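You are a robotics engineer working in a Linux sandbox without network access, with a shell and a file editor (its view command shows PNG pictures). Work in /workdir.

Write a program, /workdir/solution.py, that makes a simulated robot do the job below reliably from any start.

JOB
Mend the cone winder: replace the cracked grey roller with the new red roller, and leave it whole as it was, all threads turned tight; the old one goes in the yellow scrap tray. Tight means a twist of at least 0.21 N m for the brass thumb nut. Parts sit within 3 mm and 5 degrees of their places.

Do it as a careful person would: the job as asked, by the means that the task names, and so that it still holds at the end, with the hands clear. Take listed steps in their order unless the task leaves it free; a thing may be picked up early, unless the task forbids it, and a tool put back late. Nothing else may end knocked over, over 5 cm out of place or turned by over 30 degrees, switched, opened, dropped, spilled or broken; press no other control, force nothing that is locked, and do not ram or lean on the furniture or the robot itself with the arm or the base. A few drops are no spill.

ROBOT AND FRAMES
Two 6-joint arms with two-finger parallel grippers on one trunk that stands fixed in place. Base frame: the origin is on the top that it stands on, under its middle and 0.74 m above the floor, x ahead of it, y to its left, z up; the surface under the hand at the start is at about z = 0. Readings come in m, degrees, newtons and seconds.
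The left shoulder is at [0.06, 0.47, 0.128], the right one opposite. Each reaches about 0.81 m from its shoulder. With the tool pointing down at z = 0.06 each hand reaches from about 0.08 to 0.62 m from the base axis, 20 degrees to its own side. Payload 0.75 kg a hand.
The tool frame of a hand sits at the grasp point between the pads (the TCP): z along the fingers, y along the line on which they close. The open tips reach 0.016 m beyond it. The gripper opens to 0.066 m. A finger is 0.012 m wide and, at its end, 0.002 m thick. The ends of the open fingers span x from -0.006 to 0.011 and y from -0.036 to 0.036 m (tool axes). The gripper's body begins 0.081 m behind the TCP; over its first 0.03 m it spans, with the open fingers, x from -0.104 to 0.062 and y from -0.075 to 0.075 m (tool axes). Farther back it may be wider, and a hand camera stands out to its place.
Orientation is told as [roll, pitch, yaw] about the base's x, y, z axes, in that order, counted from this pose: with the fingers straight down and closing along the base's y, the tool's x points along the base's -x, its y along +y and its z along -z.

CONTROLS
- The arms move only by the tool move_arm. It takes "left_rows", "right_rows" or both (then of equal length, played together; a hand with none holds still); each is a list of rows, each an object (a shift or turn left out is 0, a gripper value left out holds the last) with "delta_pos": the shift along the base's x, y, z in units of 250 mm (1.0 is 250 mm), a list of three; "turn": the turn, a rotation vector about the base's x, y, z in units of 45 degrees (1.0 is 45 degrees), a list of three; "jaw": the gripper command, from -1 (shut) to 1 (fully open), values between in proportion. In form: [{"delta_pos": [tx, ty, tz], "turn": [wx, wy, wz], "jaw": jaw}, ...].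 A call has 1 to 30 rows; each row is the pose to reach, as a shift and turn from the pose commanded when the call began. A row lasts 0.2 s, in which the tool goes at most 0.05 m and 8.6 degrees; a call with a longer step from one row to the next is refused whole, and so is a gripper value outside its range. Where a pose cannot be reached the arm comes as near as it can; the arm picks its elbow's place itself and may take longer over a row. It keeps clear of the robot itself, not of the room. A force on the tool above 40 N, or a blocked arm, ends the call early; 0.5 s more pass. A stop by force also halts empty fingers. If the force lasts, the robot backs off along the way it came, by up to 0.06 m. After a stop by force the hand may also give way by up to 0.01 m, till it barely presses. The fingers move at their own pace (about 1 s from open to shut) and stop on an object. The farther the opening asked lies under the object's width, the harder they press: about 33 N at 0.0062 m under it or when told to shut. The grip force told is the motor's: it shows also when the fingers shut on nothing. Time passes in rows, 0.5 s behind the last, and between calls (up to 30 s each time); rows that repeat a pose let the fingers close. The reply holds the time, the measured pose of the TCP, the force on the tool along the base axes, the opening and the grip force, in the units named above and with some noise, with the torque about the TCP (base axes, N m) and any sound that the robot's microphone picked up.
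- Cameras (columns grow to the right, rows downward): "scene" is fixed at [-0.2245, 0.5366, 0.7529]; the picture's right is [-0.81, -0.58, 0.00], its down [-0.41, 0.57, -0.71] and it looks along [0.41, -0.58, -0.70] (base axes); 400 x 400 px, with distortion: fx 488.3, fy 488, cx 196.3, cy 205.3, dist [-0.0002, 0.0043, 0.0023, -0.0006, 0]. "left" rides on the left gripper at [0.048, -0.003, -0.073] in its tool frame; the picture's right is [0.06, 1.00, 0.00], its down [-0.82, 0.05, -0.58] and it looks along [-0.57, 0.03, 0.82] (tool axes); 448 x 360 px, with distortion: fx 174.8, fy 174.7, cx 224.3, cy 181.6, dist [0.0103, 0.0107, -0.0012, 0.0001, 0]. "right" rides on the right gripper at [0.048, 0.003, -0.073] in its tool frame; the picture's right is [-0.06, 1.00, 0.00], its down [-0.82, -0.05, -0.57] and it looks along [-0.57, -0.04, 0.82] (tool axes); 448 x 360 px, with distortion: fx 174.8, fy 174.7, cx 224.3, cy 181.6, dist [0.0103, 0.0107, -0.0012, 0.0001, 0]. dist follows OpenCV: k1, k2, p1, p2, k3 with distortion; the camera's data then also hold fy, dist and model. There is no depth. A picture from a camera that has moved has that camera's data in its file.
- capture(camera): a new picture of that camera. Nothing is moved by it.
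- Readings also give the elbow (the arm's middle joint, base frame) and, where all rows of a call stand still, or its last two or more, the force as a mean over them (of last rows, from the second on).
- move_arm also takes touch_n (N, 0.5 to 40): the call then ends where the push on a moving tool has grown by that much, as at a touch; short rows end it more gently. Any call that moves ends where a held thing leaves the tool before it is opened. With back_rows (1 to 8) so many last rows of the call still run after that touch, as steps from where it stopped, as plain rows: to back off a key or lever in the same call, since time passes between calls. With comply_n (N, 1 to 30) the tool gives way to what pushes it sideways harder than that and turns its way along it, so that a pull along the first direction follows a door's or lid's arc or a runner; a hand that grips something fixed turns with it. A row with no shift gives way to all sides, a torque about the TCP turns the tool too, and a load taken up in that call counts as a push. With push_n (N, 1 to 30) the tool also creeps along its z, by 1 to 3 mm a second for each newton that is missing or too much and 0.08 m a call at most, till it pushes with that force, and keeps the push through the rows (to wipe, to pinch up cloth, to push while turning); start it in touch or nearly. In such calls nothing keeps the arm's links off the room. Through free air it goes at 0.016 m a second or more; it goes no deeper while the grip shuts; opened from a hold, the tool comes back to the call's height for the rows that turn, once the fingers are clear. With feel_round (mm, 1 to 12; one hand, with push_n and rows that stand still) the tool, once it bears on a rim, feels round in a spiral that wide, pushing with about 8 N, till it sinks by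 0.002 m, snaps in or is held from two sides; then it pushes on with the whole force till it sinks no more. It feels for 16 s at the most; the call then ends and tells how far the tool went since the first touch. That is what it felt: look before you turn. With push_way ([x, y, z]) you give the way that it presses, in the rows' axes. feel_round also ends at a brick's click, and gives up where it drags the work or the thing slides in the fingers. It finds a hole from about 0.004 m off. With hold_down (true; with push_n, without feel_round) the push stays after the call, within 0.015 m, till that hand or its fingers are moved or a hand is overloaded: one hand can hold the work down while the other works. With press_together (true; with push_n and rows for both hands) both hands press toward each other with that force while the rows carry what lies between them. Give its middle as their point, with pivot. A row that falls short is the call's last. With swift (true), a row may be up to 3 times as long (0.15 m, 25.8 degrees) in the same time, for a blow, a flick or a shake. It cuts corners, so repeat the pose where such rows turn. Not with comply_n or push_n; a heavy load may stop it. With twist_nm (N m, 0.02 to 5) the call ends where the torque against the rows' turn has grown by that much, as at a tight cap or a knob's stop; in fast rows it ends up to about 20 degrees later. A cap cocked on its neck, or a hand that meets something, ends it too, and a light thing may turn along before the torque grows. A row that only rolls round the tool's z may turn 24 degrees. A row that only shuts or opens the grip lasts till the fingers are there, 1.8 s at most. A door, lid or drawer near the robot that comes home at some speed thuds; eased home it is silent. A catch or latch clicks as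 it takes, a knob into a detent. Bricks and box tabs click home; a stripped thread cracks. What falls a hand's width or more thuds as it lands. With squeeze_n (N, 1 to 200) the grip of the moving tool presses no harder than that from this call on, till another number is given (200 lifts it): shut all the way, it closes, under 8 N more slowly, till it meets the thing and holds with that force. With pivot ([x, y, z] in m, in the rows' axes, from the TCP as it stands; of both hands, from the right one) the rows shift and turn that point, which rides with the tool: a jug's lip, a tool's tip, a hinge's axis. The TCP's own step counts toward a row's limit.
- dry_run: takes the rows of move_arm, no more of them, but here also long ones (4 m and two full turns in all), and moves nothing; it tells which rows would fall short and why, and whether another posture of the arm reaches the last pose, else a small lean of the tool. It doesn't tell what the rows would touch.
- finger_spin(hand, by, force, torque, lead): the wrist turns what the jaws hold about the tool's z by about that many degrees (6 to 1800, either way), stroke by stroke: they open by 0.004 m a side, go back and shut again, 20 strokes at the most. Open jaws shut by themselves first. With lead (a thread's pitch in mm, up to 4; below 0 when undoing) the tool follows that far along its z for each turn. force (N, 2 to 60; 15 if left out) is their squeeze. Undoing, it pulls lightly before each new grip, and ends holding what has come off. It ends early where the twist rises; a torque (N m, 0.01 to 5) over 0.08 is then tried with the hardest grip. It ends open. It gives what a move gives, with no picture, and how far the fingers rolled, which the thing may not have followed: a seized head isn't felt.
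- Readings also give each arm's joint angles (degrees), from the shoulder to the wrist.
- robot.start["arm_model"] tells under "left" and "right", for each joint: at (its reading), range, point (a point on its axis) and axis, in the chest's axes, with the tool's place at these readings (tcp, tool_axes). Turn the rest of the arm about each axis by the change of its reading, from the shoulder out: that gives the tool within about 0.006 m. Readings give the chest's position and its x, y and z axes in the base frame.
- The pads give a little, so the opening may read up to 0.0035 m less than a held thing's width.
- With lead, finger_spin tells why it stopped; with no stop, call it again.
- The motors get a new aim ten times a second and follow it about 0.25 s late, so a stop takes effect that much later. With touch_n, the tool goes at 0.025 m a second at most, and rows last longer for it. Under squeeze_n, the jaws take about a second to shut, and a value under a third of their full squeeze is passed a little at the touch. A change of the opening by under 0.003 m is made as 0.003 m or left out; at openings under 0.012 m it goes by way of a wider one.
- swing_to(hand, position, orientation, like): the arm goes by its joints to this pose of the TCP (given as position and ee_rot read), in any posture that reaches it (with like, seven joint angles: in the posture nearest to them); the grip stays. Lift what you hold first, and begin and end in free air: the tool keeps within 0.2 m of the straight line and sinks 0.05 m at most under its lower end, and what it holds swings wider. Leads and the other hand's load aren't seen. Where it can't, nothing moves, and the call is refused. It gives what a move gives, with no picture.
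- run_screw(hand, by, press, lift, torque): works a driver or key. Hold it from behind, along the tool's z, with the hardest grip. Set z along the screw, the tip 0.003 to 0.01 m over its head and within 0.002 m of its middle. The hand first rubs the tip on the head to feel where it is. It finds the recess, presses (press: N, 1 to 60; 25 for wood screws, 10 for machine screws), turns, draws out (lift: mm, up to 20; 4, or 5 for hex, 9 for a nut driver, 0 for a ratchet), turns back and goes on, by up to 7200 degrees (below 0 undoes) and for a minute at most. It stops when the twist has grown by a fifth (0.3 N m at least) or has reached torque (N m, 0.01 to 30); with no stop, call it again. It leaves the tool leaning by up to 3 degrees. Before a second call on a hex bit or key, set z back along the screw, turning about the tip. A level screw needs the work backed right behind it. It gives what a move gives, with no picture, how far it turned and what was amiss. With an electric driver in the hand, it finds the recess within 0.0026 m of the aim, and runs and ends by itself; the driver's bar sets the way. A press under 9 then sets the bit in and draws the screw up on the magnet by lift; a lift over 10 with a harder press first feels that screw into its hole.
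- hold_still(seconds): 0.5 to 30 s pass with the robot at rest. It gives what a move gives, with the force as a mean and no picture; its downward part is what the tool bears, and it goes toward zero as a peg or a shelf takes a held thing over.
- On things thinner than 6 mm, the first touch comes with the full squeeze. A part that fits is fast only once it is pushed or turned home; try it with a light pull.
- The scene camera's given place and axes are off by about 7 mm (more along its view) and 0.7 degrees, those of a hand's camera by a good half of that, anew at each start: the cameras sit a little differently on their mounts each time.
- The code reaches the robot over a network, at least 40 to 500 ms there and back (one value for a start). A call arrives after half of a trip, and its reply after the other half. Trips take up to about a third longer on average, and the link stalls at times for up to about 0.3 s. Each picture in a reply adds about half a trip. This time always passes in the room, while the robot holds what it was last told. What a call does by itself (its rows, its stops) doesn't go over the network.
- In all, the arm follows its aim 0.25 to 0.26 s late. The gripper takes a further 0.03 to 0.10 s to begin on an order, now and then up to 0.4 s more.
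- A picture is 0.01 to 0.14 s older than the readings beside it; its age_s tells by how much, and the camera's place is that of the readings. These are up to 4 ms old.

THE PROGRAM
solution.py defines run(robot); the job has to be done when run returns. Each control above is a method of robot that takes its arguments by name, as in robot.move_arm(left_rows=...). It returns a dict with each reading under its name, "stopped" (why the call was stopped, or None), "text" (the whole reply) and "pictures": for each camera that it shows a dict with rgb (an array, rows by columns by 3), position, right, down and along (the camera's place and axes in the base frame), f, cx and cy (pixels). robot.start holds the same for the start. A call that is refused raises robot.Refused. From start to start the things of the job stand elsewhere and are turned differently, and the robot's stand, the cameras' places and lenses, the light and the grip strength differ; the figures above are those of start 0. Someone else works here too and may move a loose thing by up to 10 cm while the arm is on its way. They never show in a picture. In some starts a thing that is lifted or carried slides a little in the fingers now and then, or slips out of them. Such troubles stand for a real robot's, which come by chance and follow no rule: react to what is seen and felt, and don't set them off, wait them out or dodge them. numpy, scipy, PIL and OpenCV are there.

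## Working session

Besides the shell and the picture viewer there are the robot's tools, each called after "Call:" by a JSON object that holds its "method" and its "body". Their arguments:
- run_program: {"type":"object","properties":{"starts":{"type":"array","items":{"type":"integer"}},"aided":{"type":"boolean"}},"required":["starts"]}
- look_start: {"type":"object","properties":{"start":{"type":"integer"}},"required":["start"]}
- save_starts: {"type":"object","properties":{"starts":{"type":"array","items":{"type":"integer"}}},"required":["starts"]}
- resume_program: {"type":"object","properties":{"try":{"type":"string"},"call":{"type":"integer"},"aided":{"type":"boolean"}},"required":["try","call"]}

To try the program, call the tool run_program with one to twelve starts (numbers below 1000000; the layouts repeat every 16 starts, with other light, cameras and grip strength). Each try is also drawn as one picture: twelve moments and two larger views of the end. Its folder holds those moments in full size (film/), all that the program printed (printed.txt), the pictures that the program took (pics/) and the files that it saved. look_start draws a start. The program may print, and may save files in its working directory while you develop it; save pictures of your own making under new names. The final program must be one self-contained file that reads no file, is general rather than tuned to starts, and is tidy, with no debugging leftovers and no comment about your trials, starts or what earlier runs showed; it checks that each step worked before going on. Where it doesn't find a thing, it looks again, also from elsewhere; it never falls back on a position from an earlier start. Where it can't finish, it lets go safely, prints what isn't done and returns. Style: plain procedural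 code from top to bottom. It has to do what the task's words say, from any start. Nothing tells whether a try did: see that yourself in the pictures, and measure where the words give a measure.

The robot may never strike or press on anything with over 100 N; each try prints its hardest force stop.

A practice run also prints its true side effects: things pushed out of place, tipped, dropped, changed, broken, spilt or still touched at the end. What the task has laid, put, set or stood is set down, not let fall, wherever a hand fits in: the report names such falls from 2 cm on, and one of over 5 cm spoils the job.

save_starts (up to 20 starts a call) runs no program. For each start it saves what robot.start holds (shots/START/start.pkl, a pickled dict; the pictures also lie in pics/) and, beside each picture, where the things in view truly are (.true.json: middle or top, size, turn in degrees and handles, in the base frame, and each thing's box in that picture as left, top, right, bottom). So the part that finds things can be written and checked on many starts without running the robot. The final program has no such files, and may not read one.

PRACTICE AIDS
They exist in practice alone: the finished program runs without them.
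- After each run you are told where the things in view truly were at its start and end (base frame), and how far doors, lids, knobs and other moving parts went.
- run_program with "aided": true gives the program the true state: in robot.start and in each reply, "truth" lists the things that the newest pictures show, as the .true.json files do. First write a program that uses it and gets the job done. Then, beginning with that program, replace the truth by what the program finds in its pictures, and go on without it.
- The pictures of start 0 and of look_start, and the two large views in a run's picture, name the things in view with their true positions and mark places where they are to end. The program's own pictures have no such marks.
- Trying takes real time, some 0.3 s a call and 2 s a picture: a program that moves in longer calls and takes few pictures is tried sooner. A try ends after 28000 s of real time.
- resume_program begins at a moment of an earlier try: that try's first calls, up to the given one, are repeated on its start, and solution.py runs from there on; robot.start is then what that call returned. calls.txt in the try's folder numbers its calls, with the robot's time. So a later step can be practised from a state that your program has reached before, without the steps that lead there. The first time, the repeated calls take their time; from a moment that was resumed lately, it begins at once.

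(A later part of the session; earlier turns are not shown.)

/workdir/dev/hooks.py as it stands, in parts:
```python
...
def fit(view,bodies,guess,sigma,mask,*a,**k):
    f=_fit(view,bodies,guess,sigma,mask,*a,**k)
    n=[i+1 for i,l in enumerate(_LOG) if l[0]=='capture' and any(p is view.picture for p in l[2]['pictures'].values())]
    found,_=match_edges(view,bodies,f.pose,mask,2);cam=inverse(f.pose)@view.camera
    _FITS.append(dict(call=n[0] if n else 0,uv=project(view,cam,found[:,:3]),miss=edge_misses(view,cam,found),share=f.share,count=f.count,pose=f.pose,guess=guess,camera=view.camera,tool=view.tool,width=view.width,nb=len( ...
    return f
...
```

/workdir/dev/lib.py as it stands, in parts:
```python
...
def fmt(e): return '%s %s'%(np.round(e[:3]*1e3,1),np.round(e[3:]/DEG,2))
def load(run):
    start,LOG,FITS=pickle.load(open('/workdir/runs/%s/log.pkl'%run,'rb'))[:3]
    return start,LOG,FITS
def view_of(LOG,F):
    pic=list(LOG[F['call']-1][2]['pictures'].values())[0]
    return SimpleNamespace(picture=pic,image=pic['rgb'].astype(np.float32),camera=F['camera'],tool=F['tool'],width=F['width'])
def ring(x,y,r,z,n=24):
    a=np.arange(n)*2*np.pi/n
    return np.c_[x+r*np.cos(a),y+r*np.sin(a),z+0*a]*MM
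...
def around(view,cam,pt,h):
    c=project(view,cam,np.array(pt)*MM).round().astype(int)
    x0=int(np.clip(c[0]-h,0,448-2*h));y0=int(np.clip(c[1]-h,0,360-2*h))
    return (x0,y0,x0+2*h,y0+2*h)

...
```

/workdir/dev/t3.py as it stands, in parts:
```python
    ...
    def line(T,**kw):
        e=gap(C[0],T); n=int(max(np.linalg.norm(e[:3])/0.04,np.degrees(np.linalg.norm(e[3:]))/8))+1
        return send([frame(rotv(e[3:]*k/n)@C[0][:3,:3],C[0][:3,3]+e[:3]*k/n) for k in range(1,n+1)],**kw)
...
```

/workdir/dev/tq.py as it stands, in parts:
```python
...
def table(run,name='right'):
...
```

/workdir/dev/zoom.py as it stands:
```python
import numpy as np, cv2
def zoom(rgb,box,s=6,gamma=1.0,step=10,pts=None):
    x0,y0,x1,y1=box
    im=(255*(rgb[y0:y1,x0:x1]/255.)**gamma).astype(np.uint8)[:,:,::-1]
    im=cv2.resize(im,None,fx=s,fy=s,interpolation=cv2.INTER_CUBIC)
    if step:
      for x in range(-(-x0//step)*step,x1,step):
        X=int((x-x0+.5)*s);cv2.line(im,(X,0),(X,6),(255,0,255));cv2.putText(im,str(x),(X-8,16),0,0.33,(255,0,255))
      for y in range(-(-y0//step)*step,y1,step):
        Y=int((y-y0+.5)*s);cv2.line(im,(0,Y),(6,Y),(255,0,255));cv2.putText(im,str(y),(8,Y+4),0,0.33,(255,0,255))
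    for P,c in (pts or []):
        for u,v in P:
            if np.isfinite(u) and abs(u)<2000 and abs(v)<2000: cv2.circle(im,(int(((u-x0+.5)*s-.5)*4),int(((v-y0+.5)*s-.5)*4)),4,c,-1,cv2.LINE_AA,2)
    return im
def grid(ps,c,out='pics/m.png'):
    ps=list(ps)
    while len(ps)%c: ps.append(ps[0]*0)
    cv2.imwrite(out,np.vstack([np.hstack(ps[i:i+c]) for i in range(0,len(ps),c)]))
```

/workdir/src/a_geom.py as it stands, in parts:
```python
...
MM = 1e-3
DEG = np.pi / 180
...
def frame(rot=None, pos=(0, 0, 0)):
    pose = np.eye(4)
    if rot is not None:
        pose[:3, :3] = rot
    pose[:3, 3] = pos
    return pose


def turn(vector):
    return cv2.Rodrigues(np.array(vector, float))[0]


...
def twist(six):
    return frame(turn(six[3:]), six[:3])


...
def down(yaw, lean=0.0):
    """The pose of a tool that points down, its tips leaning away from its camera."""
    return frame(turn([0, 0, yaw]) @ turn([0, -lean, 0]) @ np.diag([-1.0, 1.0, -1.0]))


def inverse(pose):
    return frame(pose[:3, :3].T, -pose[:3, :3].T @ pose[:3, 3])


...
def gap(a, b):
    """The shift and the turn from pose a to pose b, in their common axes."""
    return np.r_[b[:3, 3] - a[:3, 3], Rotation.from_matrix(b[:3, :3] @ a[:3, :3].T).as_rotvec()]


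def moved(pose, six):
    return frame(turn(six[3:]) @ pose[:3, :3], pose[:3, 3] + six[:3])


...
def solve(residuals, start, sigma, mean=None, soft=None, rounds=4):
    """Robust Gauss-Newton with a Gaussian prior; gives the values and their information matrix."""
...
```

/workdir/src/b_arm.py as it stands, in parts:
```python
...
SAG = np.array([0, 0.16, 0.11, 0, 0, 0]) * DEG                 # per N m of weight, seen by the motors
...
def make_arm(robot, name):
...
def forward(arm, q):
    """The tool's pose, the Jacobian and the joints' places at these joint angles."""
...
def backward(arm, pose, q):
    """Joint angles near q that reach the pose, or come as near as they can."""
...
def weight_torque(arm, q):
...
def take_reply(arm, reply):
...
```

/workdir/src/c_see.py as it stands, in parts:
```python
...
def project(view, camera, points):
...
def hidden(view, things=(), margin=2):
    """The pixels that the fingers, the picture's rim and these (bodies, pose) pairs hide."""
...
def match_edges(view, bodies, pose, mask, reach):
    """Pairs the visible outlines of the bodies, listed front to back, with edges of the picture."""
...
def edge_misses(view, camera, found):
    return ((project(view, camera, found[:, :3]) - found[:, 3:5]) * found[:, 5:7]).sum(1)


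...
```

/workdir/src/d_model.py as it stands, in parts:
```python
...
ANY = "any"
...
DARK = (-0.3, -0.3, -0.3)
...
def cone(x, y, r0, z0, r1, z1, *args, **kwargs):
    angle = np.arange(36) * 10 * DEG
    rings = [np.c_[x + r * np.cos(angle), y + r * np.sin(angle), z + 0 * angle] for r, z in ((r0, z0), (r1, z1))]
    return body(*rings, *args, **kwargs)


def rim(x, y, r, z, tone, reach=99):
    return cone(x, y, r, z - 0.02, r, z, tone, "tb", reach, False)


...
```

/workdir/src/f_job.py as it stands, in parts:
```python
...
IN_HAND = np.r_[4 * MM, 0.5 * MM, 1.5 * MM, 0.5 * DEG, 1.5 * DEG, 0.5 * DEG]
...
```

```bash
cd /workdir && cat > dev/tq2.py <<'EOF'
exec(open('/workdir/dev/tq.py').read().split("if __name__")[0])
for run in sys.argv[1:]:
    T=[o for o in table(run)]
    print(run,len(T))
    free=[o for o in T if o.grip<3 or True]
    for j in (0,1,2,3,4):
        S=[o for o in T if abs(o.dq[j])>1.0 and o.grip<3]
        if len(S)<6: continue
        s=np.array([np.sign(o.dq[j]) for o in S]);L=np.array([o.load[j] for o in S]);t=np.array([o.tau[j] for o in S]);e=np.array([o.e[j] for o in S])
        A=np.c_[s,s*np.abs(L),L,np.ones(len(s))] if j in(1,2) else np.c_[s,np.ones(len(s))]
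        x=solve(lambda x:A@x-t,np.zeros(A.shape[1]),[10]*A.shape[1],soft=0.4)[0];y=solve(lambda x:A@x-e,np.zeros(A.shape[1]),[10]*A.shape[1],soft=0.4)[0]
        print(' joint',j,len(S),'load %.1f..%.1f'%(L.min(),L.max()),'tau',x.round(3),'mad %.2f'%np.median(np.abs(A@x-t)),'e',y.round(3),'mad %.2f'%np.median(np.abs(A@y-e)))
    # local slope
    for j in (0,1,2,3,4):
        P=np.array([(b.e[j]-a.e[j],b.tau[j]-a.tau[j]) for a,b in zip(T,T[1:]) if np.abs(b.cmd[:5]).max()<5 and abs(b.dq[5])<5 and b.grip<3 and a.grip<3])
        if len(P)>10:
            k=(P[:,0]@P[:,1])/(P[:,0]@P[:,0]);print('  slope',j,len(P),'%.2f'%k,'res %.2f'%np.std(P[:,1]-k*P[:,0]),'corr %.2f'%np.corrcoef(P.T)[0,1])
EOF
python3 dev/tq2.py 014_start0 014_start6 014_start13 013_start8 013_start13
```

```text
014_start0 342
 joint 0 17 load 0.0..0.0 tau [ 0.27 -0.04] mad 0.14 e [ 0.2  -0.12] mad 0.12
 joint 1 28 load 2.0..8.6 tau [ 0.67  0.28 -0.06 -0.41] mad 0.18 e [ 0.81  0.03 -0.08  0.11] mad 0.14
 joint 2 34 load 3.1..4.2 tau [ 1.48  0.12  0.43 -1.86] mad 0.20 e [ 1.63 -0.24 -0.37  1.4 ] mad 0.17
 joint 3 9 load -0.2..0.1 tau [0.07 0.01] mad 0.05 e [0.09 0.25] mad 0.18
 joint 4 33 load -0.1..0.3 tau [ 0.34 -0.04] mad 0.06 e [0.39 0.11] mad 0.33
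  slope 0 119 1.46 res 0.41 corr 0.37
  slope 1 119 2.48 res 0.58 corr 0.93
  slope 2 119 2.74 res 1.14 corr 0.57
  slope 3 119 0.11 res 0.12 corr 0.14
  slope 4 119 0.35 res 0.38 corr 0.26
014_start6 417
 joint 0 20 load 0.0..0.0 tau [ 0.28 -0.06] mad 0.05 e [ 0.26 -0.02] mad 0.13
 joint 1 39 load 2.0..6.4 tau [-0.65  0.58 -0.47  1.87] mad 0.32 e [ 0.56  0.07 -0.06 -0.06] mad 0.16
 joint 2 38 load 3.2..4.2 tau [ 2.09  0.02 -0.11  0.12] mad 0.12 e [ 1.41 -0.23 -0.16  0.63] mad 0.15
 joint 3 11 load -0.1..0.2 tau [0.08 0.03] mad 0.03 e [0.12 0.05] mad 0.18
 joint 4 41 load -0.1..0.3 tau [0.4  0.01] mad 0.03 e [0.28 0.12] mad 0.15
  slope 0 129 0.77 res 0.38 corr 0.26
  slope 1 129 2.43 res 0.48 corr 0.96
  slope 2 129 3.89 res 1.04 corr 0.73
  slope 3 129 0.03 res 0.11 corr 0.05
  slope 4 129 0.85 res 0.37 corr 0.55
014_start13 33
 joint 0 13 load 0.0..0.0 tau [0.23 0.04] mad 0.16 e [0.12 0.01] mad 0.08
 joint 1 17 load 2.0..5.4 tau [ 0.76  0.33 -0.15 -0.14] mad 0.18 e [ 0.33  0.12  0.   -0.2 ] mad 0.12
 joint 2 20 load 3.7..4.2 tau [ 1.03  0.2   0.02 -0.31] mad 0.09 e [-0.37  0.19  0.26 -1.24] mad 0.08
 joint 3 8 load -0.2..0.1 tau [0.07 0.05] mad 0.02 e [0.16 0.1 ] mad 0.08
 joint 4 19 load -0.1..0.3 tau [ 0.35 -0.05] mad 0.03 e [0.19 0.09] mad 0.12
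013_start8 500
 joint 0 71 load 0.0..0.0 tau [0.16 0.  ] mad 0.27 e [ 0.15 -0.  ] mad 30.85
 joint 1 87 load 1.4..8.1 tau [ 0.65  0.28 -0.05 -0.39] mad 0.13 e [ 0.65  0.06  0.01 -0.47] mad 35.91
 joint 2 103 load 2.9..4.0 tau [ 2.1   0.02 -0.09  0.11] mad 0.17 e [ 0.33  0.05  0.2  -0.73] mad 50.68
 joint 3 53 load -0.2..0.1 tau [0.07 0.01] mad 0.07 e [0.07 0.06] mad 10.02
 joint 4 149 load -0.2..0.2 tau [0.3  0.01] mad 0.07 e [0.19 0.11] mad 11.18
  slope 0 162 1.97 res 1.63 corr 0.56
  slope 1 162 2.17 res 1.85 corr 0.60
  slope 2 162 0.90 res 1.92 corr 0.28
  slope 3 162 -0.02 res 0.18 corr -0.07
  slope 4 162 0.02 res 0.43 corr 0.04
013_start13 425
 joint 0 33 load 0.0..0.0 tau [ 0.27 -0.04] mad 0.14 e [0.12 0.01] mad 0.10
 joint 1 83 load 1.4..6.3 tau [ 1.22  0.23 -0.05 -0.44] mad 0.11 e [ 0.67  0.05  0.03 -0.3 ] mad 0.11
 joint 2 80 load 3.1..4.1 tau [ 2.39 -0.17 -0.37  1.08] mad 0.12 e [ 0.64 -0.07 -0.14  0.28] mad 0.15
 joint 3 15 load -0.2..0.1 tau [0.06 0.06] mad 0.03 e [0.06 0.08] mad 0.08
 joint 4 101 load -0.1..0.3 tau [ 0.37 -0.  ] mad 0.03 e [0.18 0.15] mad 0.15
  slope 0 116 1.08 res 0.34 corr 0.37
  slope 1 116 2.47 res 0.54 corr 0.96
  slope 2 116 3.43 res 1.12 corr 0.69
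  slope 3 116 0.01 res 0.11 corr 0.02
  slope 4 116 0.79 res 0.39 corr 0.44
```

```bash
cd /workdir && cat > dev/core.py <<'EOF'
exec(open('/workdir/dev/lib.py').read())
D=[]
for run in('014_start0','014_start6','014_start13'):
    s,LOG,FITS=load(run)
    for i,F in enumerate(FITS):
        if F['nb']==2: D.append((run,i,view_of(LOG,F),F))
print([(d[0],d[1],round(d[3]['share'],2)) for d in D])
ps=[]
for run,i,v,F in D[:4]+D[5:7]:
    cam=inverse(F['pose'])@v.camera
    box=around(v,cam,(0,0,70),45)
    ps.append(zoom(v.picture['rgb'],box,s=5,step=0,pts=[(project(v,cam,ring(0,0,13,85.2,48)),(0,0,255)),(project(v,cam,ring(0,0,4.5,85.2)),(0,255,0))]))
grid(ps,3)
EOF
python3 dev/core.py; python3 -c "
import json;d=json.load(open('/workdir/shots/0/pics/000_scene.true.json'))
for t in d if isinstance(d,list) else d.get('things',d): print(t)" | cut -c1-300
```

```text
[('014_start0', 15, 0.73), ('014_start0', 17, 0.7), ('014_start0', 19, 0.78), ('014_start0', 20, 0.73), ('014_start6', 15, 0.68), ('014_start6', 17, 0.72), ('014_start6', 19, 0.72), ('014_start6', 20, 0.8), ('014_start13', 15, 0.74), ('014_start13', 17, 0.57), ('014_start13', 18, 0.55)]
{'name': 'blue winder base', 'centre': [0.163, 0.037, 0.052], 'size': [0.22, 0.13, 0.103], 'yaw': -79.0, 'tilt': 0, 'foot_top_z': [0.0, 0.103], 'box': [132, 174, 234, 294]}
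{'name': 'crank wheel', 'centre': [0.155, 0.082, 0.043], 'size': [0.104, 0.104, 0.05], 'yaw': -79.0, 'tilt': 0, 'foot_top_z': [0.018, 0.068], 'box': [148, 229, 202, 276]}
{'name': 'new red roller', 'centre': [0.213, -0.262, 0.03], 'size': [0.04, 0.04, 0.048], 'yaw': -116.0, 'tilt': 0, 'foot_top_z': [0.006, 0.054], 'box': [235, 138, 252, 161]}
{'name': 'bridge bar', 'centre': [0.169, 0.01, 0.044], 'size': [0.026, 0.122, 0.008], 'yaw': -79.0, 'tilt': 0, 'foot_top_z': [0.04, 0.048], 'box': [161, 209, 222, 235]}
{'name': 'cream winding core', 'centre': [0.169, 0.01, 0.099], 'size': [0.046, 0.046, 0.085], 'yaw': -79.0, 'tilt': 0, 'foot_top_z': [0.056, 0.141], 'box': [180, 180, 203, 224]}
{'name': 'brass thumb nut', 'centre': [0.122, 0.002, 0.055], 'size': [0.028, 0.028, 0.015], 'yaw': -79.0, 'tilt': 0, 'foot_top_z': [0.048, 0.063], 'box': [205, 216, 220, 230]}
{'name': 'brass thumb nut', 'centre': [0.215, 0.019, 0.055], 'size': [0.028, 0.028, 0.015], 'yaw': -79.0, 'tilt': 0, 'foot_top_z': [0.048, 0.063], 'box': [163, 201, 177, 215]}
{'name': 'cracked grey roller', 'centre': [0.169, 0.01, 0.042], 'size': [0.04, 0.04, 0.048], 'yaw': -79.0, 'tilt': 0, 'foot_top_z': [0.018, 0.066], 'box': [181, 224, 200, 236]}
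{'name': 'scrap', 'top': [0.16, 0.291, 0.004], 'size': [0.134, 0.134], 'yaw': -92.0}
{'name': 'cone winder leaflet', 'centre': [0.43, -0.08, 0.133], 'size': [0.42, 0.193, 0.265], 'yaw': -85.0, 'tilt': 0, 'foot_top_z': [0.0, 0.265], 'box': [31, 22, 205, 235]}
{'name': 'spares board', 'centre': [0.213, -0.262, 0.003], 'size': [0.11, 0.11, 0.006], 'yaw': -116.0, 'tilt': 0, 'foot_top_z': [0.0, 0.006], 'box': [212, 138, 274, 179]}
{'name': 'yellow scrap tray', 'centre': [0.16, 0.291, 0.013], 'size': [0.14, 0.14, 0.025], 'yaw': -92.0, 'tilt': 0, 'foot_top_z': [0.0, 0.025], 'box': [40, 284, 153, 388]}
```

View /workdir/pics/m.png

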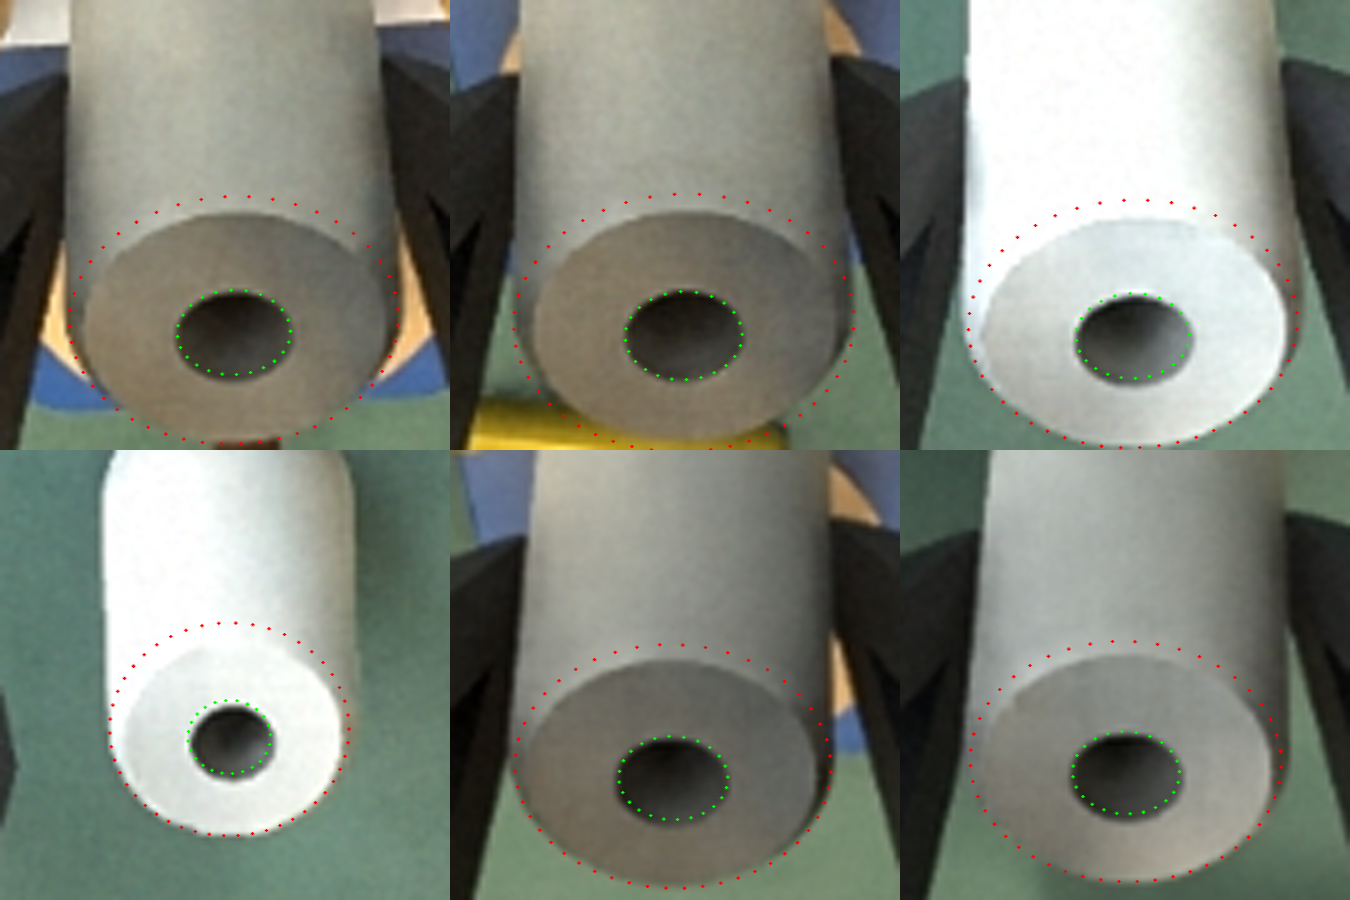

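```bash
cd /workdir && cat > dev/core.py <<'EOF'
exec(open('/workdir/dev/lib.py').read())
from scipy.optimize import minimize
D=[]
for run in('014_start0','014_start6','014_start13'):
    s,LOG,FITS=load(run)
    for i,F in enumerate(FITS):
        if F['nb']==2 and i!=18: v=view_of(LOG,F);D.append((run,i,v,F,hidden(v,margin=1)))
def shape(p): return [rim(0,0,p[0],85,DARK,5),rim(0,0,p[1],85,ANY,5),cone(0,0,p[2],p[3],p[4],83,ANY,'sb')]
p=np.array([4.5,11.5,23,0.,13.3]);poses=[d[3]['pose'] for d in D]
for it in range(5):
    B=shape(p);A=[];b=[]
    fs=[fit(v,B,P,IN_HAND*2,m,(3,2,2)) for (run,i,v,F,m),P in zip(D,poses)];poses=[f.pose for f in fs]
    print(p,[(round(f.share,2),f.count) for f in fs])
    # joint linear step
    rows=[];res=[]
    for n,((run,i,v,F,m),P) in enumerate(zip(D,poses)):
        for k,bd in enumerate(B):
            found,_=match_edges(v,[bd],P,m,2)
            if not len(found): continue
            pts=found[:,:3];rad=pts*[1,1,0];rad/=np.linalg.norm(rad,axis=1)[:,None];u=((pts[:,2]-p[3]*MM)/(0.083-p[3]*MM))[:,None]
            d=[rad*(k==0),rad*(k==1),rad*(1-u)*(k==2),np.array([0,0,1.])*(1-u)*(k==2),rad*u*(k==2)]
            cam=inverse(P)@v.camera;r0=edge_misses(v,cam,found);J=np.zeros((len(r0),5+6*len(D)))
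            for j in range(5): J[:,j]=(edge_misses(v,cam,np.c_[pts+1e-5*d[j],found[:,3:]])-r0)/1e-2
            for j in range(6): J[:,5+6*n+j]=(edge_misses(v,inverse(P@twist(np.eye(6)[j]*1e-5))@v.camera,found)-r0)/1e-5
            rows.append(J);res.append(r0)
    J=np.vstack(rows);r=np.concatenate(res)
    x=solve(lambda x:J@x+r,np.zeros(J.shape[1]),np.r_[1,1,0.1,1,1,np.tile(IN_HAND,len(D))],soft=0.4,rounds=1)[0];p=p+x[:5]
for (run,i,v,F,m),P in zip(D,poses): print(run,i,fmt(gap(F['pose'],P)))
EOF
python3 dev/core.py
```

```text
[ 4.5 11.5 23.   0.  13.3] [(0.88, 133), (0.79, 120), (0.93, 140), (0.82, 114), (0.86, 119), (0.82, 116), (0.97, 136), (0.84, 115), (0.96, 137), (0.83, 120)]
[ 4.55 11.53 23.    0.03 13.15] [(0.88, 133), (0.78, 119), (0.93, 140), (0.78, 109), (0.87, 123), (0.83, 118), (0.96, 136), (0.85, 117), (0.97, 139), (0.83, 121)]
[ 4.56 11.54 22.99  0.04 13.18] [(0.88, 134), (0.79, 120), (0.93, 141), (0.78, 109), (0.87, 122), (0.83, 118), (0.96, 137), (0.86, 118), (0.97, 139), (0.84, 122)]
[ 4.56 11.55 22.99  0.08 13.2 ] [(0.88, 134), (0.8, 121), (0.93, 141), (0.8, 111), (0.87, 123), (0.84, 119), (0.96, 137), (0.85, 117), (0.97, 139), (0.84, 122)]
[ 4.56 11.56 22.99  0.12 13.2 ] [(0.88, 133), (0.79, 120), (0.93, 140), (0.79, 110), (0.87, 122), (0.84, 119), (0.96, 137), (0.86, 118), (0.97, 139), (0.83, 121)]
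014_start0 15 [-0.  -0.2  2.7] [0.91 0.16 0.06]
014_start0 17 [-0.   0.   0.8] [ 0.3   0.03 -0.07]
014_start0 19 [-0.  -0.2  2.6] [ 0.87 -0.1   0.11]
014_start0 20 [-0.1 -0.3  3.1] [ 0.32 -0.18  0.13]
014_start6 15 [-0.2 -0.2  2.2] [0.58 0.21 0.16]
014_start6 17 [-0.2  0.7  2.6] [ 1.33  0.27 -0.17]
014_start6 19 [-0.3 -0.4  3.4] [ 1.14 -0.04  0.17]
014_start6 20 [ 0.  -0.1  2. ] [-0.2  -0.1  -0.24]
014_start13 15 [0.1 0.  0.4] [-0.   -0.11  0.24]
014_start13 17 [-0.   0.1  2.6] [ 1.1  -0.06  0.52]
```

```bash
cd /workdir && sed -i 's/^CORE = .*/CORE = [rim(0, 0, 4.55, 85, DARK, 5), rim(0, 0, 11.55, 85, ANY), cone(0, 0, 23, 0, 13.2, 83, ANY, "sb")]/' src/d_model.py && cat > dev/tq3.py <<'EOF'
exec(open('/workdir/dev/lib.py').read())
K=np.array([1.8,2.46,4.8,1.2,2.0,0.5])
for run in sys.argv[1:]:
    name='right'
    s,LOG,F=load(run)
    a=make_arm(SimpleNamespace(start=s),name)
    p0=forward(a,a.q)[0];acc=np.eye(3);pos=np.zeros(3);D=[]
    for i,(n,k,r) in enumerate(LOG):
        if n=='move_arm' and name+'_rows' in k and isinstance(r,dict):
            take_reply(a,r);row=k[name+'_rows'][-1]
            acc=turn(np.array(row.get('turn',[0,0,0]))*45*DEG)@acc;pos=pos+np.array(row.get('delta_pos',[0,0,0]))*.25
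            pose,J,pts=forward(a,a.q)
            Jw=np.vstack([np.cross(J[3:].T,pts[4]-pts).T,J[3:]])
            tau=-Jw.T@np.r_[r[name+'_contact_force'],r[name+'_ft_torque']]
            if r[name+'_grasp_force']<3: D.append((i+1,acc,pos,pose,J,tau,weight_torque(a,a.q)))
    def res(x):
        out=[]
        for c,acc,pos,pose,J,tau,L in D:
            cmd=frame(acc@turn(x[3:6])@down(0)[:3,:3],p0[:3,3]+x[:3]+pos)
            e=np.linalg.solve(J,gap(pose,cmd))/DEG
            out.append(e-np.clip(tau/K,-2,2)*[0,1,1,0,1,0]*np.r_[1,x[6],x[7],1,x[8],1]+np.r_[0,x[9],x[10],0,x[11],0]*L)
        return np.array(out)
    x=solve(lambda x:res(x).ravel(),np.r_[np.zeros(6),1,1,1,.16,.1,0],np.r_[[.01]*3,[2*DEG]*3,[1]*6],np.r_[np.zeros(6),1,1,1,.16,.1,0],soft=0.3)[0]
    R=res(x);print(run,fmt(x[:6]),x[6:],'std',R.std(0),'diff std',np.diff(R,axis=0).std(0)/1.41,'start rot',s['right_ee_rot'])
    if run==sys.argv[1]:
        for d,r in list(zip(D,R))[20:90]: print(d[0],r,fmt(d[4]@(r*DEG)))
EOF
python3 dev/tq3.py 014_start0 014_start6 014_start13
```

```text
014_start0 [-0.4 -0.1  8.2] [ 0.3  -0.35  0.08] [ 0.96  0.63  0.76  0.13  0.07 -0.01] std [0.12 0.2  0.23 0.14 0.25 0.23] diff std [0.1  0.19 0.19 0.12 0.21 0.2 ] start rot [-0.6, 0.4, 0.1]
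35 [-0.11  0.13  0.13  0.04 -0.14 -0.07] [ 0.8 -0.3 -1.8] [-0.12  0.07 -0.04]
36 [-0.18  0.02  0.17  0.05 -0.45 -0.29] [ 1.5  0.5 -1. ] [0.28 0.   0.1 ]
37 [-0.1  -0.11  0.55  0.08 -0.35 -0.42] [ 0.4 -1.2 -1.9] [-0.05  0.1   0.3 ]
38 [ 0.07 -0.15  0.07  0.11 -0.18 -0.05] [-0.8  0.6  0.9] [0.28 0.04 0.1 ]
39 [ 0.14  0.21 -0.11  0.08  0.01  0.32] [-1.3  0.7 -1.2] [-0.1   0.1  -0.19]
40 [ 0.23  0.05 -0.03 -0.04  0.04  0.33] [-1.8  0.4 -0.3] [-0.09 -0.03 -0.09]
41 [ 0.06  0.15 -0.03  0.09 -0.06  0.04] [-0.7  0.5 -1.1] [-0.04  0.1   0.01]
42 [-0.12 -0.28  0.19  0.23 -0.42 -0.25] [0.4 0.7 1.5] [0.56 0.1  0.1 ]
43 [-0.05  0.1   0.13 -0.01 -0.24 -0.25] [ 0.5  0.2 -1.5] [ 0.02 -0.01  0.19]
61 [ 0.13  0.07  0.16 -0.16 -0.13  0.36] [-0.7  0.4 -1.2] [-0.14  0.12 -0.15]
62 [ 0.1  -0.16  0.07 -0.08 -0.01  0.16] [-0.3  0.4  0.7] [-0.08 -0.09 -0.03]
64 [ 0.11  0.11 -0.14 -0.19  0.11  0.31] [ 0.3  0.1 -0.1] [-0.18  0.1  -0.14]
65 [ 0.3  -0.29  0.48 -0.08 -0.15  0.25] [-1.9 -1.  -1.3] [-0.09 -0.03  0.07]
66 [ 0.14  0.2  -0.32  0.06 -0.    0.29] [-1.   1.6 -0.1] [ 0.12  0.01 -0.16]
68 [-0.12 -0.01  0.24 -0.03 -0.29  0.  ] [ 1.1 -0.4 -1.1] [ 0.05 -0.05 -0.13]
70 [-0.12  0.28 -0.07 -0.1   0.06 -0.18] [ 1.4 -0.5 -2.1] [-0.28 -0.01  0.07]
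71 [-0.1   0.18 -0.18 -0.19  0.1  -0.3 ] [ 1.6 -0.1 -0.7] [-0.14 -0.14  0.23]
72 [ 0.08 -0.07  0.3  -0.09 -0.33 -0.09] [-0.5 -0.1 -1. ] [ 0.07 -0.11  0.19]
73 [ 0.12  0.05 -0.04  0.05  0.19  0.11] [-1.3 -0.1 -0.3] [-0.18  0.11 -0.  ]
74 [ 0.39 -0.45 -0.45  0.52 -0.23  0.89] [-3.9  5.   6.3] [ 1.22  0.11 -0.63]
75 [ 0.15  0.11 -0.27  0.17  0.31  0.25] [-1.8  0.7  0.4] [-0.09  0.21 -0.13]
76 [-0.08  0.22 -0.19 -0.22 -0.02  0.03] [ 1.6  0.3 -1. ] [-0.07 -0.2  -0.06]
77 [-0.02 -0.17  0.   -0.25 -0.01  0.09] [ 1.1 -0.1  1.5] [ 0.09 -0.29 -0.06]
78 [ 0.1   0.06 -0.    0.01 -0.03  0.17] [-0.8  0.3 -0.5] [-0.03  0.02 -0.08]
81 [-0.06  0.13 -0.08  0.03 -0.02 -0.1 ] [ 0.5  0.2 -0.7] [-0.01  0.03  0.03]
83 [-0.06 -0.29  0.25  0.13 -0.34  0.13] [0.2 0.2 1.3] [ 0.39 -0.   -0.23]
84 [-0.08  0.12 -0.06  0.02 -0.02 -0.09] [ 0.7  0.  -0.8] [-0.03  0.03 -0.  ]
85 [-0.07  0.25 -0.24  0.11  0.28 -0.07] [ 0.2 -0.2 -1. ] [-0.24  0.19 -0.02]
86 [ 0.1  -0.04 -0.04  0.1  -0.04  0.16] [-1.   0.7  0.5] [ 0.14  0.06 -0.09]
87 [ 0.09 -0.12  0.35  0.05 -0.54  0.18] [-0.8  0.6 -0.7] [ 0.3  -0.05 -0.11]
90 [ 0.11  0.15  0.22 -0.01 -0.38 -0.08] [-0.9  0.4 -2.5] [-0.   -0.01  0.19]
91 [-0.09 -0.1   0.2   0.24 -0.36  0.07] [ 0.1  0.4 -0.1] [ 0.32  0.14 -0.22]
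92 [-0.17  0.03 -0.18  0.19  0.05 -0.06] [1.  0.4 0.7] [ 0.16  0.15 -0.16]
93 [-0.05  0.17 -0.26 -0.08  0.15  0.09] [ 0.9  0.3 -0.2] [-0.08 -0.05 -0.12]
94 [ 0.15  0.03 -0.1  -0.35  0.12  0.09] [-0.2  0.   0.2] [-0.16 -0.3   0.15]
95 [ 0.16  0.04 -0.03 -0.17  0.09 -0.13] [-0.9  0.  -0.2] [-0.15 -0.12  0.32]
98 [-0.08 -0.14 -0.02 -0.02 -0.04 -0.34] [0.9 0.1 1.3] [ 0.19 -0.08  0.26]
99 [-0.04  0.09  0.04  0.06 -0.01  0.1 ] [ 0.1 -0.3 -1. ] [-0.1   0.1  -0.16]
102 [-0.07  0.03  0.02 -0.05 -0.07 -0.19] [ 0.8 -0.2 -0.4] [ 0.   -0.06  0.13]
103 [-0.1  -0.12  0.26  0.15 -0.34  0.3 ] [ 0.4 -0.  -0.2] [ 0.23  0.07 -0.44]
104 [ 0.06 -0.17  0.16  0.3  -0.07  0.2 ] [-1.6  0.2  0.8] [ 0.17  0.26 -0.21]
105 [ 0.11 -0.15 -0.04  0.46  0.27 -0.08] [-2.6  0.2  1.6] [0.06 0.45 0.09]
106 [ 0.09 -0.31  0.31  0.19 -0.37 -0.02] [-1.3  0.6  1.2] [0.41 0.06 0.05]
107 [-0.07 -0.47  0.46 -0.08 -0.69  0.19] [1.1 0.4 1.8] [ 0.63 -0.3  -0.26]
110 [-0.11  0.02  0.18 -0.02 -0.27 -0.17] [ 1.  -0.3 -1.2] [ 0.05 -0.04  0.06]
111 [-0.08 -0.19  0.    0.11 -0.27  0.34] [0.7 0.9 1.7] [ 0.46 -0.04 -0.45]
112 [ 0.03  0.38 -0.18  0.22  0.18 -0.09] [-1.1  0.2 -2.4] [-0.29  0.33  0.08]
115 [-0.06 -0.03 -0.2   0.02 -0.01 -0.28] [0.7 0.8 1.3] [ 0.24 -0.06  0.22]
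117 [-0.05  0.41 -0.4   0.06  0.24  0.09] [ 0.4  0.5 -1.6] [-0.22  0.13 -0.15]
118 [-0.02  0.13 -0.23  0.15  0.15  0.24] [-0.2  0.5  0. ] [-0.    0.16 -0.3 ]
121 [-0.05 -0.17  0.1  -0.05 -0.16  0.06] [0.7 0.  1. ] [ 0.2  -0.12 -0.11]
122 [0.01 0.08 0.   0.14 0.02 0.27] [-0.6  0.  -0.7] [-0.06  0.16 -0.29]
123 [ 0.14  0.42 -0.15 -0.1   0.28  0.24] [-1.1 -0.4 -3. ] [-0.56  0.08 -0.07]
124 [ 0.05 -0.03  0.07  0.07 -0.18 -0.27] [-0.5  0.5 -0.1] [0.16 0.02 0.3 ]
125 [-0.15 -0.05  0.24  0.28 -0.42 -0.27] [ 0.5  0.3 -0.8] [0.31 0.19 0.05]
128 [-0.18  0.13 -0.2   0.09  0.08 -0.28] [ 1.4  0.1 -0.2] [0.02 0.08 0.08]
129 [-0.07  0.2  -0.14 -0.02  0.14  0.44] [ 0.7 -0.2 -1.1] [-0.21  0.04 -0.5 ]
130 [ 0.1  -0.13  0.25 -0.   -0.25  0.32] [-0.9  0.1 -0. ] [ 0.12 -0.05 -0.23]
131 [ 0.13 -0.26  0.24  0.04 -0.31  0.05] [-1.2  0.6  1.1] [ 0.32 -0.06  0.06]
134 [-0.18  0.06 -0.04 -0.07 -0.19  0.08] [ 2.   0.2 -0.3] [ 0.13 -0.12 -0.25]
135 [-0.08  0.34 -0.38  0.16  0.33  0.04] [ 0.3  0.2 -1.1] [-0.23  0.24 -0.16]
136 [-0.05  0.29 -0.42 -0.02  0.55 -0.15] [ 0.4 -0.4 -0.4] [-0.39  0.11  0.12]
137 [ 0.    0.26 -0.4  -0.16  0.4  -0.17] [ 0.6  0.1 -0.3] [-0.28 -0.07  0.22]
140 [ 0.09  0.31 -0.18 -0.29  0.23 -0.05] [ 0.1 -0.3 -1.9] [-0.43 -0.16  0.21]
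141 [-0.15 -0.29 -0.05  0.22 -0.1   0.33] [0.9 0.7 2.9] [ 0.48  0.07 -0.54]
142 [-0.17  0.13 -0.05  0.27 -0.21 -0.1 ] [ 0.8  0.6 -0.9] [ 0.2   0.21 -0.13]
143 [-0.13 -0.06  0.1   0.13 -0.29 -0.33] [0.9 0.4 0.1] [0.28 0.03 0.17]
146 [-0.01 -0.18 -0.01 -0.06 -0.27 -0.11] [0.6 1.  1.6] [ 0.42 -0.2   0.11]
148 [ 0.06 -0.01 -0.09 -0.    0.03 -0.02] [-0.4  0.5  0.6] [ 0.07 -0.02  0.08]
149 [-0.    0.13 -0.06  0.29  0.05 -0.22] [-0.9  0.3 -0.8] [-0.01  0.3   0.16]
014_start6 [-1.6 -0.5  4.2] [-0.05 -0.39  0.28] [0.98 0.84 0.92 0.15 0.05 0.03] std [0.16 0.17 0.18 0.15 0.19 0.26] diff std [0.12 0.15 0.15 0.13 0.18 0.23] start rot [-0.3, 0.4, 0.2]
014_start13 [ 0.3 -0.1  3.9] [ 0.24 -0.47  0.14] [0.99 0.98 1.03 0.12 0.11 0.07] std [0.15 0.16 0.16 0.16 0.18 0.28] diff std [0.13 0.17 0.17 0.16 0.17 0.26] start rot [-0.1, 0.3, 0.3]
```

```bash
cd /workdir && cat > dev/tq4.py <<'EOF'
exec(open('/workdir/dev/lib.py').read())
X={'014_start0':([-0.4,-0.1,8.2],[0.3,-0.35,0.08]),'014_start6':([-1.6,-0.5,4.2],[-0.05,-0.39,0.28])}
img=np.full((2*330,6*300,3),255,np.uint8)
for rr,(run,(xp,xr)) in enumerate(X.items()):
    name='right'
    s,LOG,F=load(run)
    a=make_arm(SimpleNamespace(start=s),name)
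    p0=forward(a,a.q)[0];cmd=frame(turn(np.array(xr)*DEG)@down(0)[:3,:3],p0[:3,3]+np.array(xp)*MM);g0=0
    for i,(n,k,r) in enumerate(LOG):
        if n=='move_arm' and name+'_rows' in k and isinstance(r,dict):
            q0=a.q;take_reply(a,r);row=k[name+'_rows'][-1]
            cmd=moved(cmd,np.r_[np.array(row.get('delta_pos',[0,0,0]))*.25,np.array(row.get('turn',[0,0,0]))*45*DEG])
            qc=backward(a,cmd,a.q)+np.array([0,.14,.06,0,0,0])*DEG*weight_torque(a,a.q)
            want=(qc-q0)/DEG;dq=(a.q-q0)/DEG
            if r[name+'_grasp_force']<3 and g0<3 and np.abs(dq[:5]).max()<4:
                for j in range(6):
                    sc=[150,60,100,150,120,120][j]
                    cv2.circle(img,(int(j*300+150+np.clip(want[j]*sc,-148,148)),int(rr*330+165-np.clip(dq[j]*sc,-160,160))),2,(0,0,255) if abs(dq[5])>10 else (255,0,0),-1)
            g0=r[name+'_grasp_force']
    for j in range(6):
        sc=[150,60,100,150,120,120][j];cx,cy=j*300+150,rr*330+165
        cv2.line(img,(cx-145,cy),(cx+145,cy),(0,0,0));cv2.line(img,(cx,cy-145),(cx,cy+145),(0,0,0));cv2.line(img,(cx-145,cy+145),(cx+145,cy-145),(0,160,0))
        for t in np.arange(-2,2.1,.5):
            if abs(t*sc)<150: cv2.line(img,(int(cx+t*sc),cy-4),(int(cx+t*sc),cy+4),(0,0,0))
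cv2.imwrite('pics/m.png',img)
EOF
python3 dev/tq4.py
```

```text
(no output)
```

View /workdir/pics/m.png

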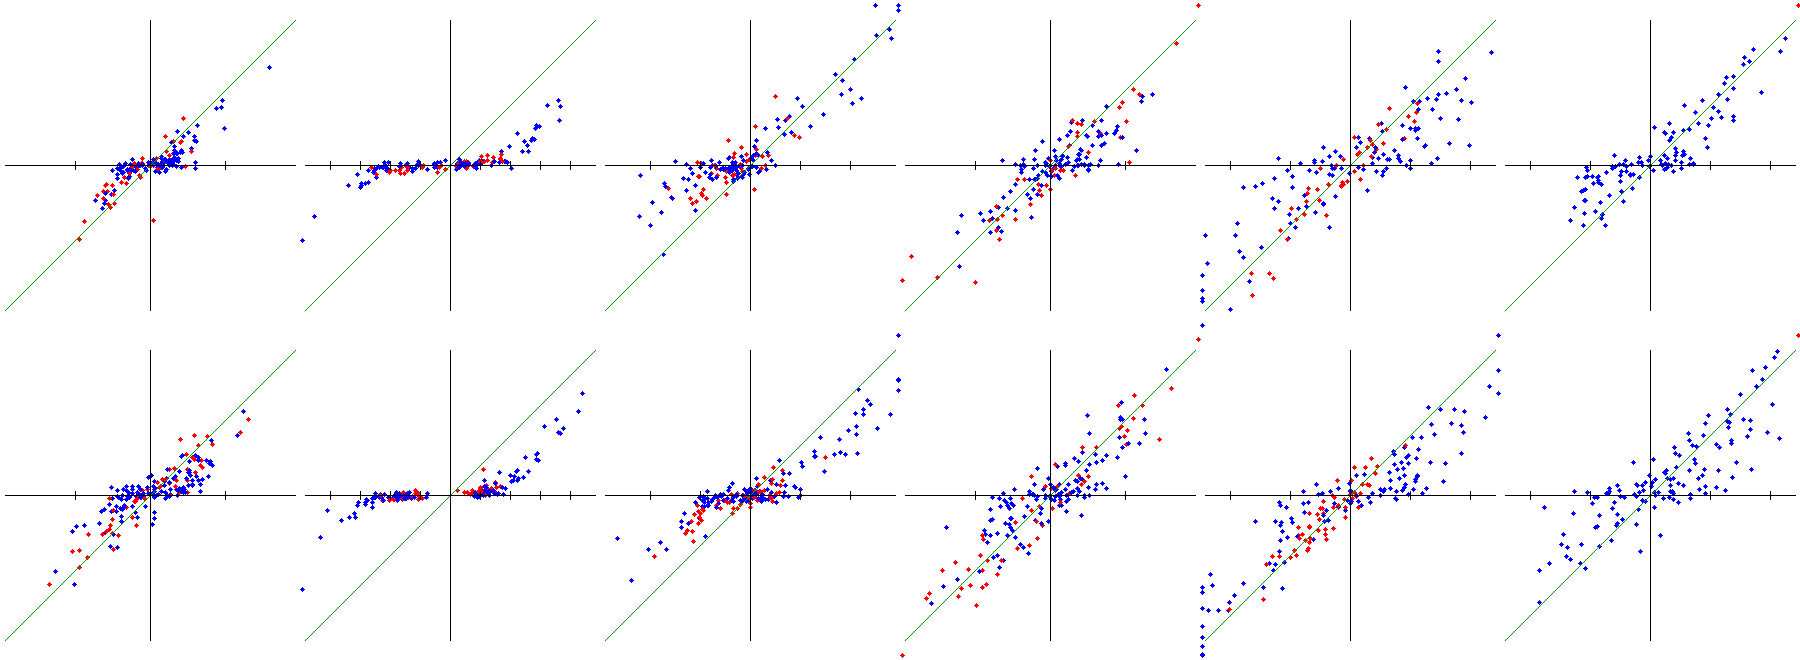

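```bash
cd /workdir && cat > dev/tq5.py <<'EOF'
exec(open('/workdir/dev/tq.py').read().split("if __name__")[0])
K=np.array([1e9,2.46,5.5,1e9,2.2,1e9])
for run in ('014_start0','014_start6','013_start13'):
    T=[o for o in table(run) if o.grip<3]
    for j in range(6):
        v=np.array([o.q[j]/DEG+o.tau[j]/K[j]-SAG[j]/DEG*o.load[j] for o in T]);d=np.array([o.dq[j] for o in T])
        v=v[np.abs(d)>0.12]
        st=np.arange(0.15,0.8,0.0002);P=np.abs(np.exp(2j*np.pi*v[None]/st[:,None]).mean(1))
        dd=np.abs(d[np.abs(d)<1.2])
        print(run,j,len(v),'best %.4f %.2f'%(st[P.argmax()],P.max()),np.histogram(dd,np.arange(0,1.21,.05))[0])
EOF
python3 dev/tq5.py
```

```text
014_start0 0 65 best 0.7234 0.33 [138  29  11  14   8   6   2   4   1   2   0   0   2   0   0   0   0   0   0   0   0   0   0   0]
014_start0 1 66 best 0.3798 0.33 [120  42  13   4   4   1   6   2   5   0   1   0   3   1   1   0   0   1   0   2   0   1   1   0]
014_start0 2 112 best 0.1750 0.22 [71 40 24 10  8  9  9  8  1  6  2  1  2  4  1  1  1  1  1  0  0  1  0  0]
014_start0 3 115 best 0.4102 0.18 [82 34 18 19 15 17  7  8  6  7  1  1  1  1  1  6  1  0  0  0  0  0  0  0]
014_start0 4 166 best 0.2516 0.19 [37 27 16 20 14  9 15 10  7  9 12  7  4  1  2  1  1  1  7  1  1  1  2  0]
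014_start0 5 159 best 0.3032 0.19 [41 27 14  5 10 15  9 12  9  7  5  3  3  1  3  0  1  2  1  1  0  1  0  0]
014_start6 0 100 best 0.7234 0.23 [108  48  27  20  17  12   4   9   3   1   2   3   0   0   0   0   0   0   0   0   0   0   0   0]
014_start6 1 85 best 0.3096 0.26 [131  53  16   5   7   4   3   5   3   0   0   2   1   2   2   0   1   0   0   0   2   0   2   0]
014_start6 2 111 best 0.5858 0.21 [97 54 21 11  9  9  3  6  7  2  2  3  3  2  0  0  3  2  2  0  1  2  1  1]
014_start6 3 147 best 0.5218 0.15 [73 41 26 23 18 16 12  6 11  4 11  5  5  6  3  1  2  0  0  0  1  1  0  0]
014_start6 4 172 best 0.2790 0.23 [50 38 24 17 12 16 12 14  3  6  8  8  2  2  5  4  4  2  2  4  1  1  0  1]
014_start6 5 205 best 0.1920 0.18 [36 23 23 13 19 11  5  5 17  9  6  6  9  3  1  1  1  1  2  1  2  1  1  1]
013_start13 0 126 best 0.7700 0.28 [89 50 32 16 13  9  8  7 10  2  3  2  0  0  1  1  0  1  0  0  0  0  0  0]
013_start13 1 141 best 0.2338 0.21 [90 40 10  9  1  8  4  7  0  1  2  2  3  5  3  2  1  4  1  1  0  1  0  1]
013_start13 2 151 best 0.3304 0.20 [78 35 20 10  6  4  3  4  3  1  2  1  1  3  4  3  4  6  4  5  4  5  2  0]
013_start13 3 139 best 0.7960 0.32 [73 43 37 30 26 15 13  4  5  8  2  2  2  0  1  0  1  0  0  0  0  0  0  0]
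013_start13 4 218 best 0.6534 0.19 [36 18 15 15 17 11  6 10  8  9  5  7  4  3  3  1  3  1  2  2  0  0  1  3]
013_start13 5 212 best 0.1620 0.17 [30 29 16 17  9 17  9 10  9  9  2  5  4  5  4  1  4  2  1  2  4  0  1  0]
```

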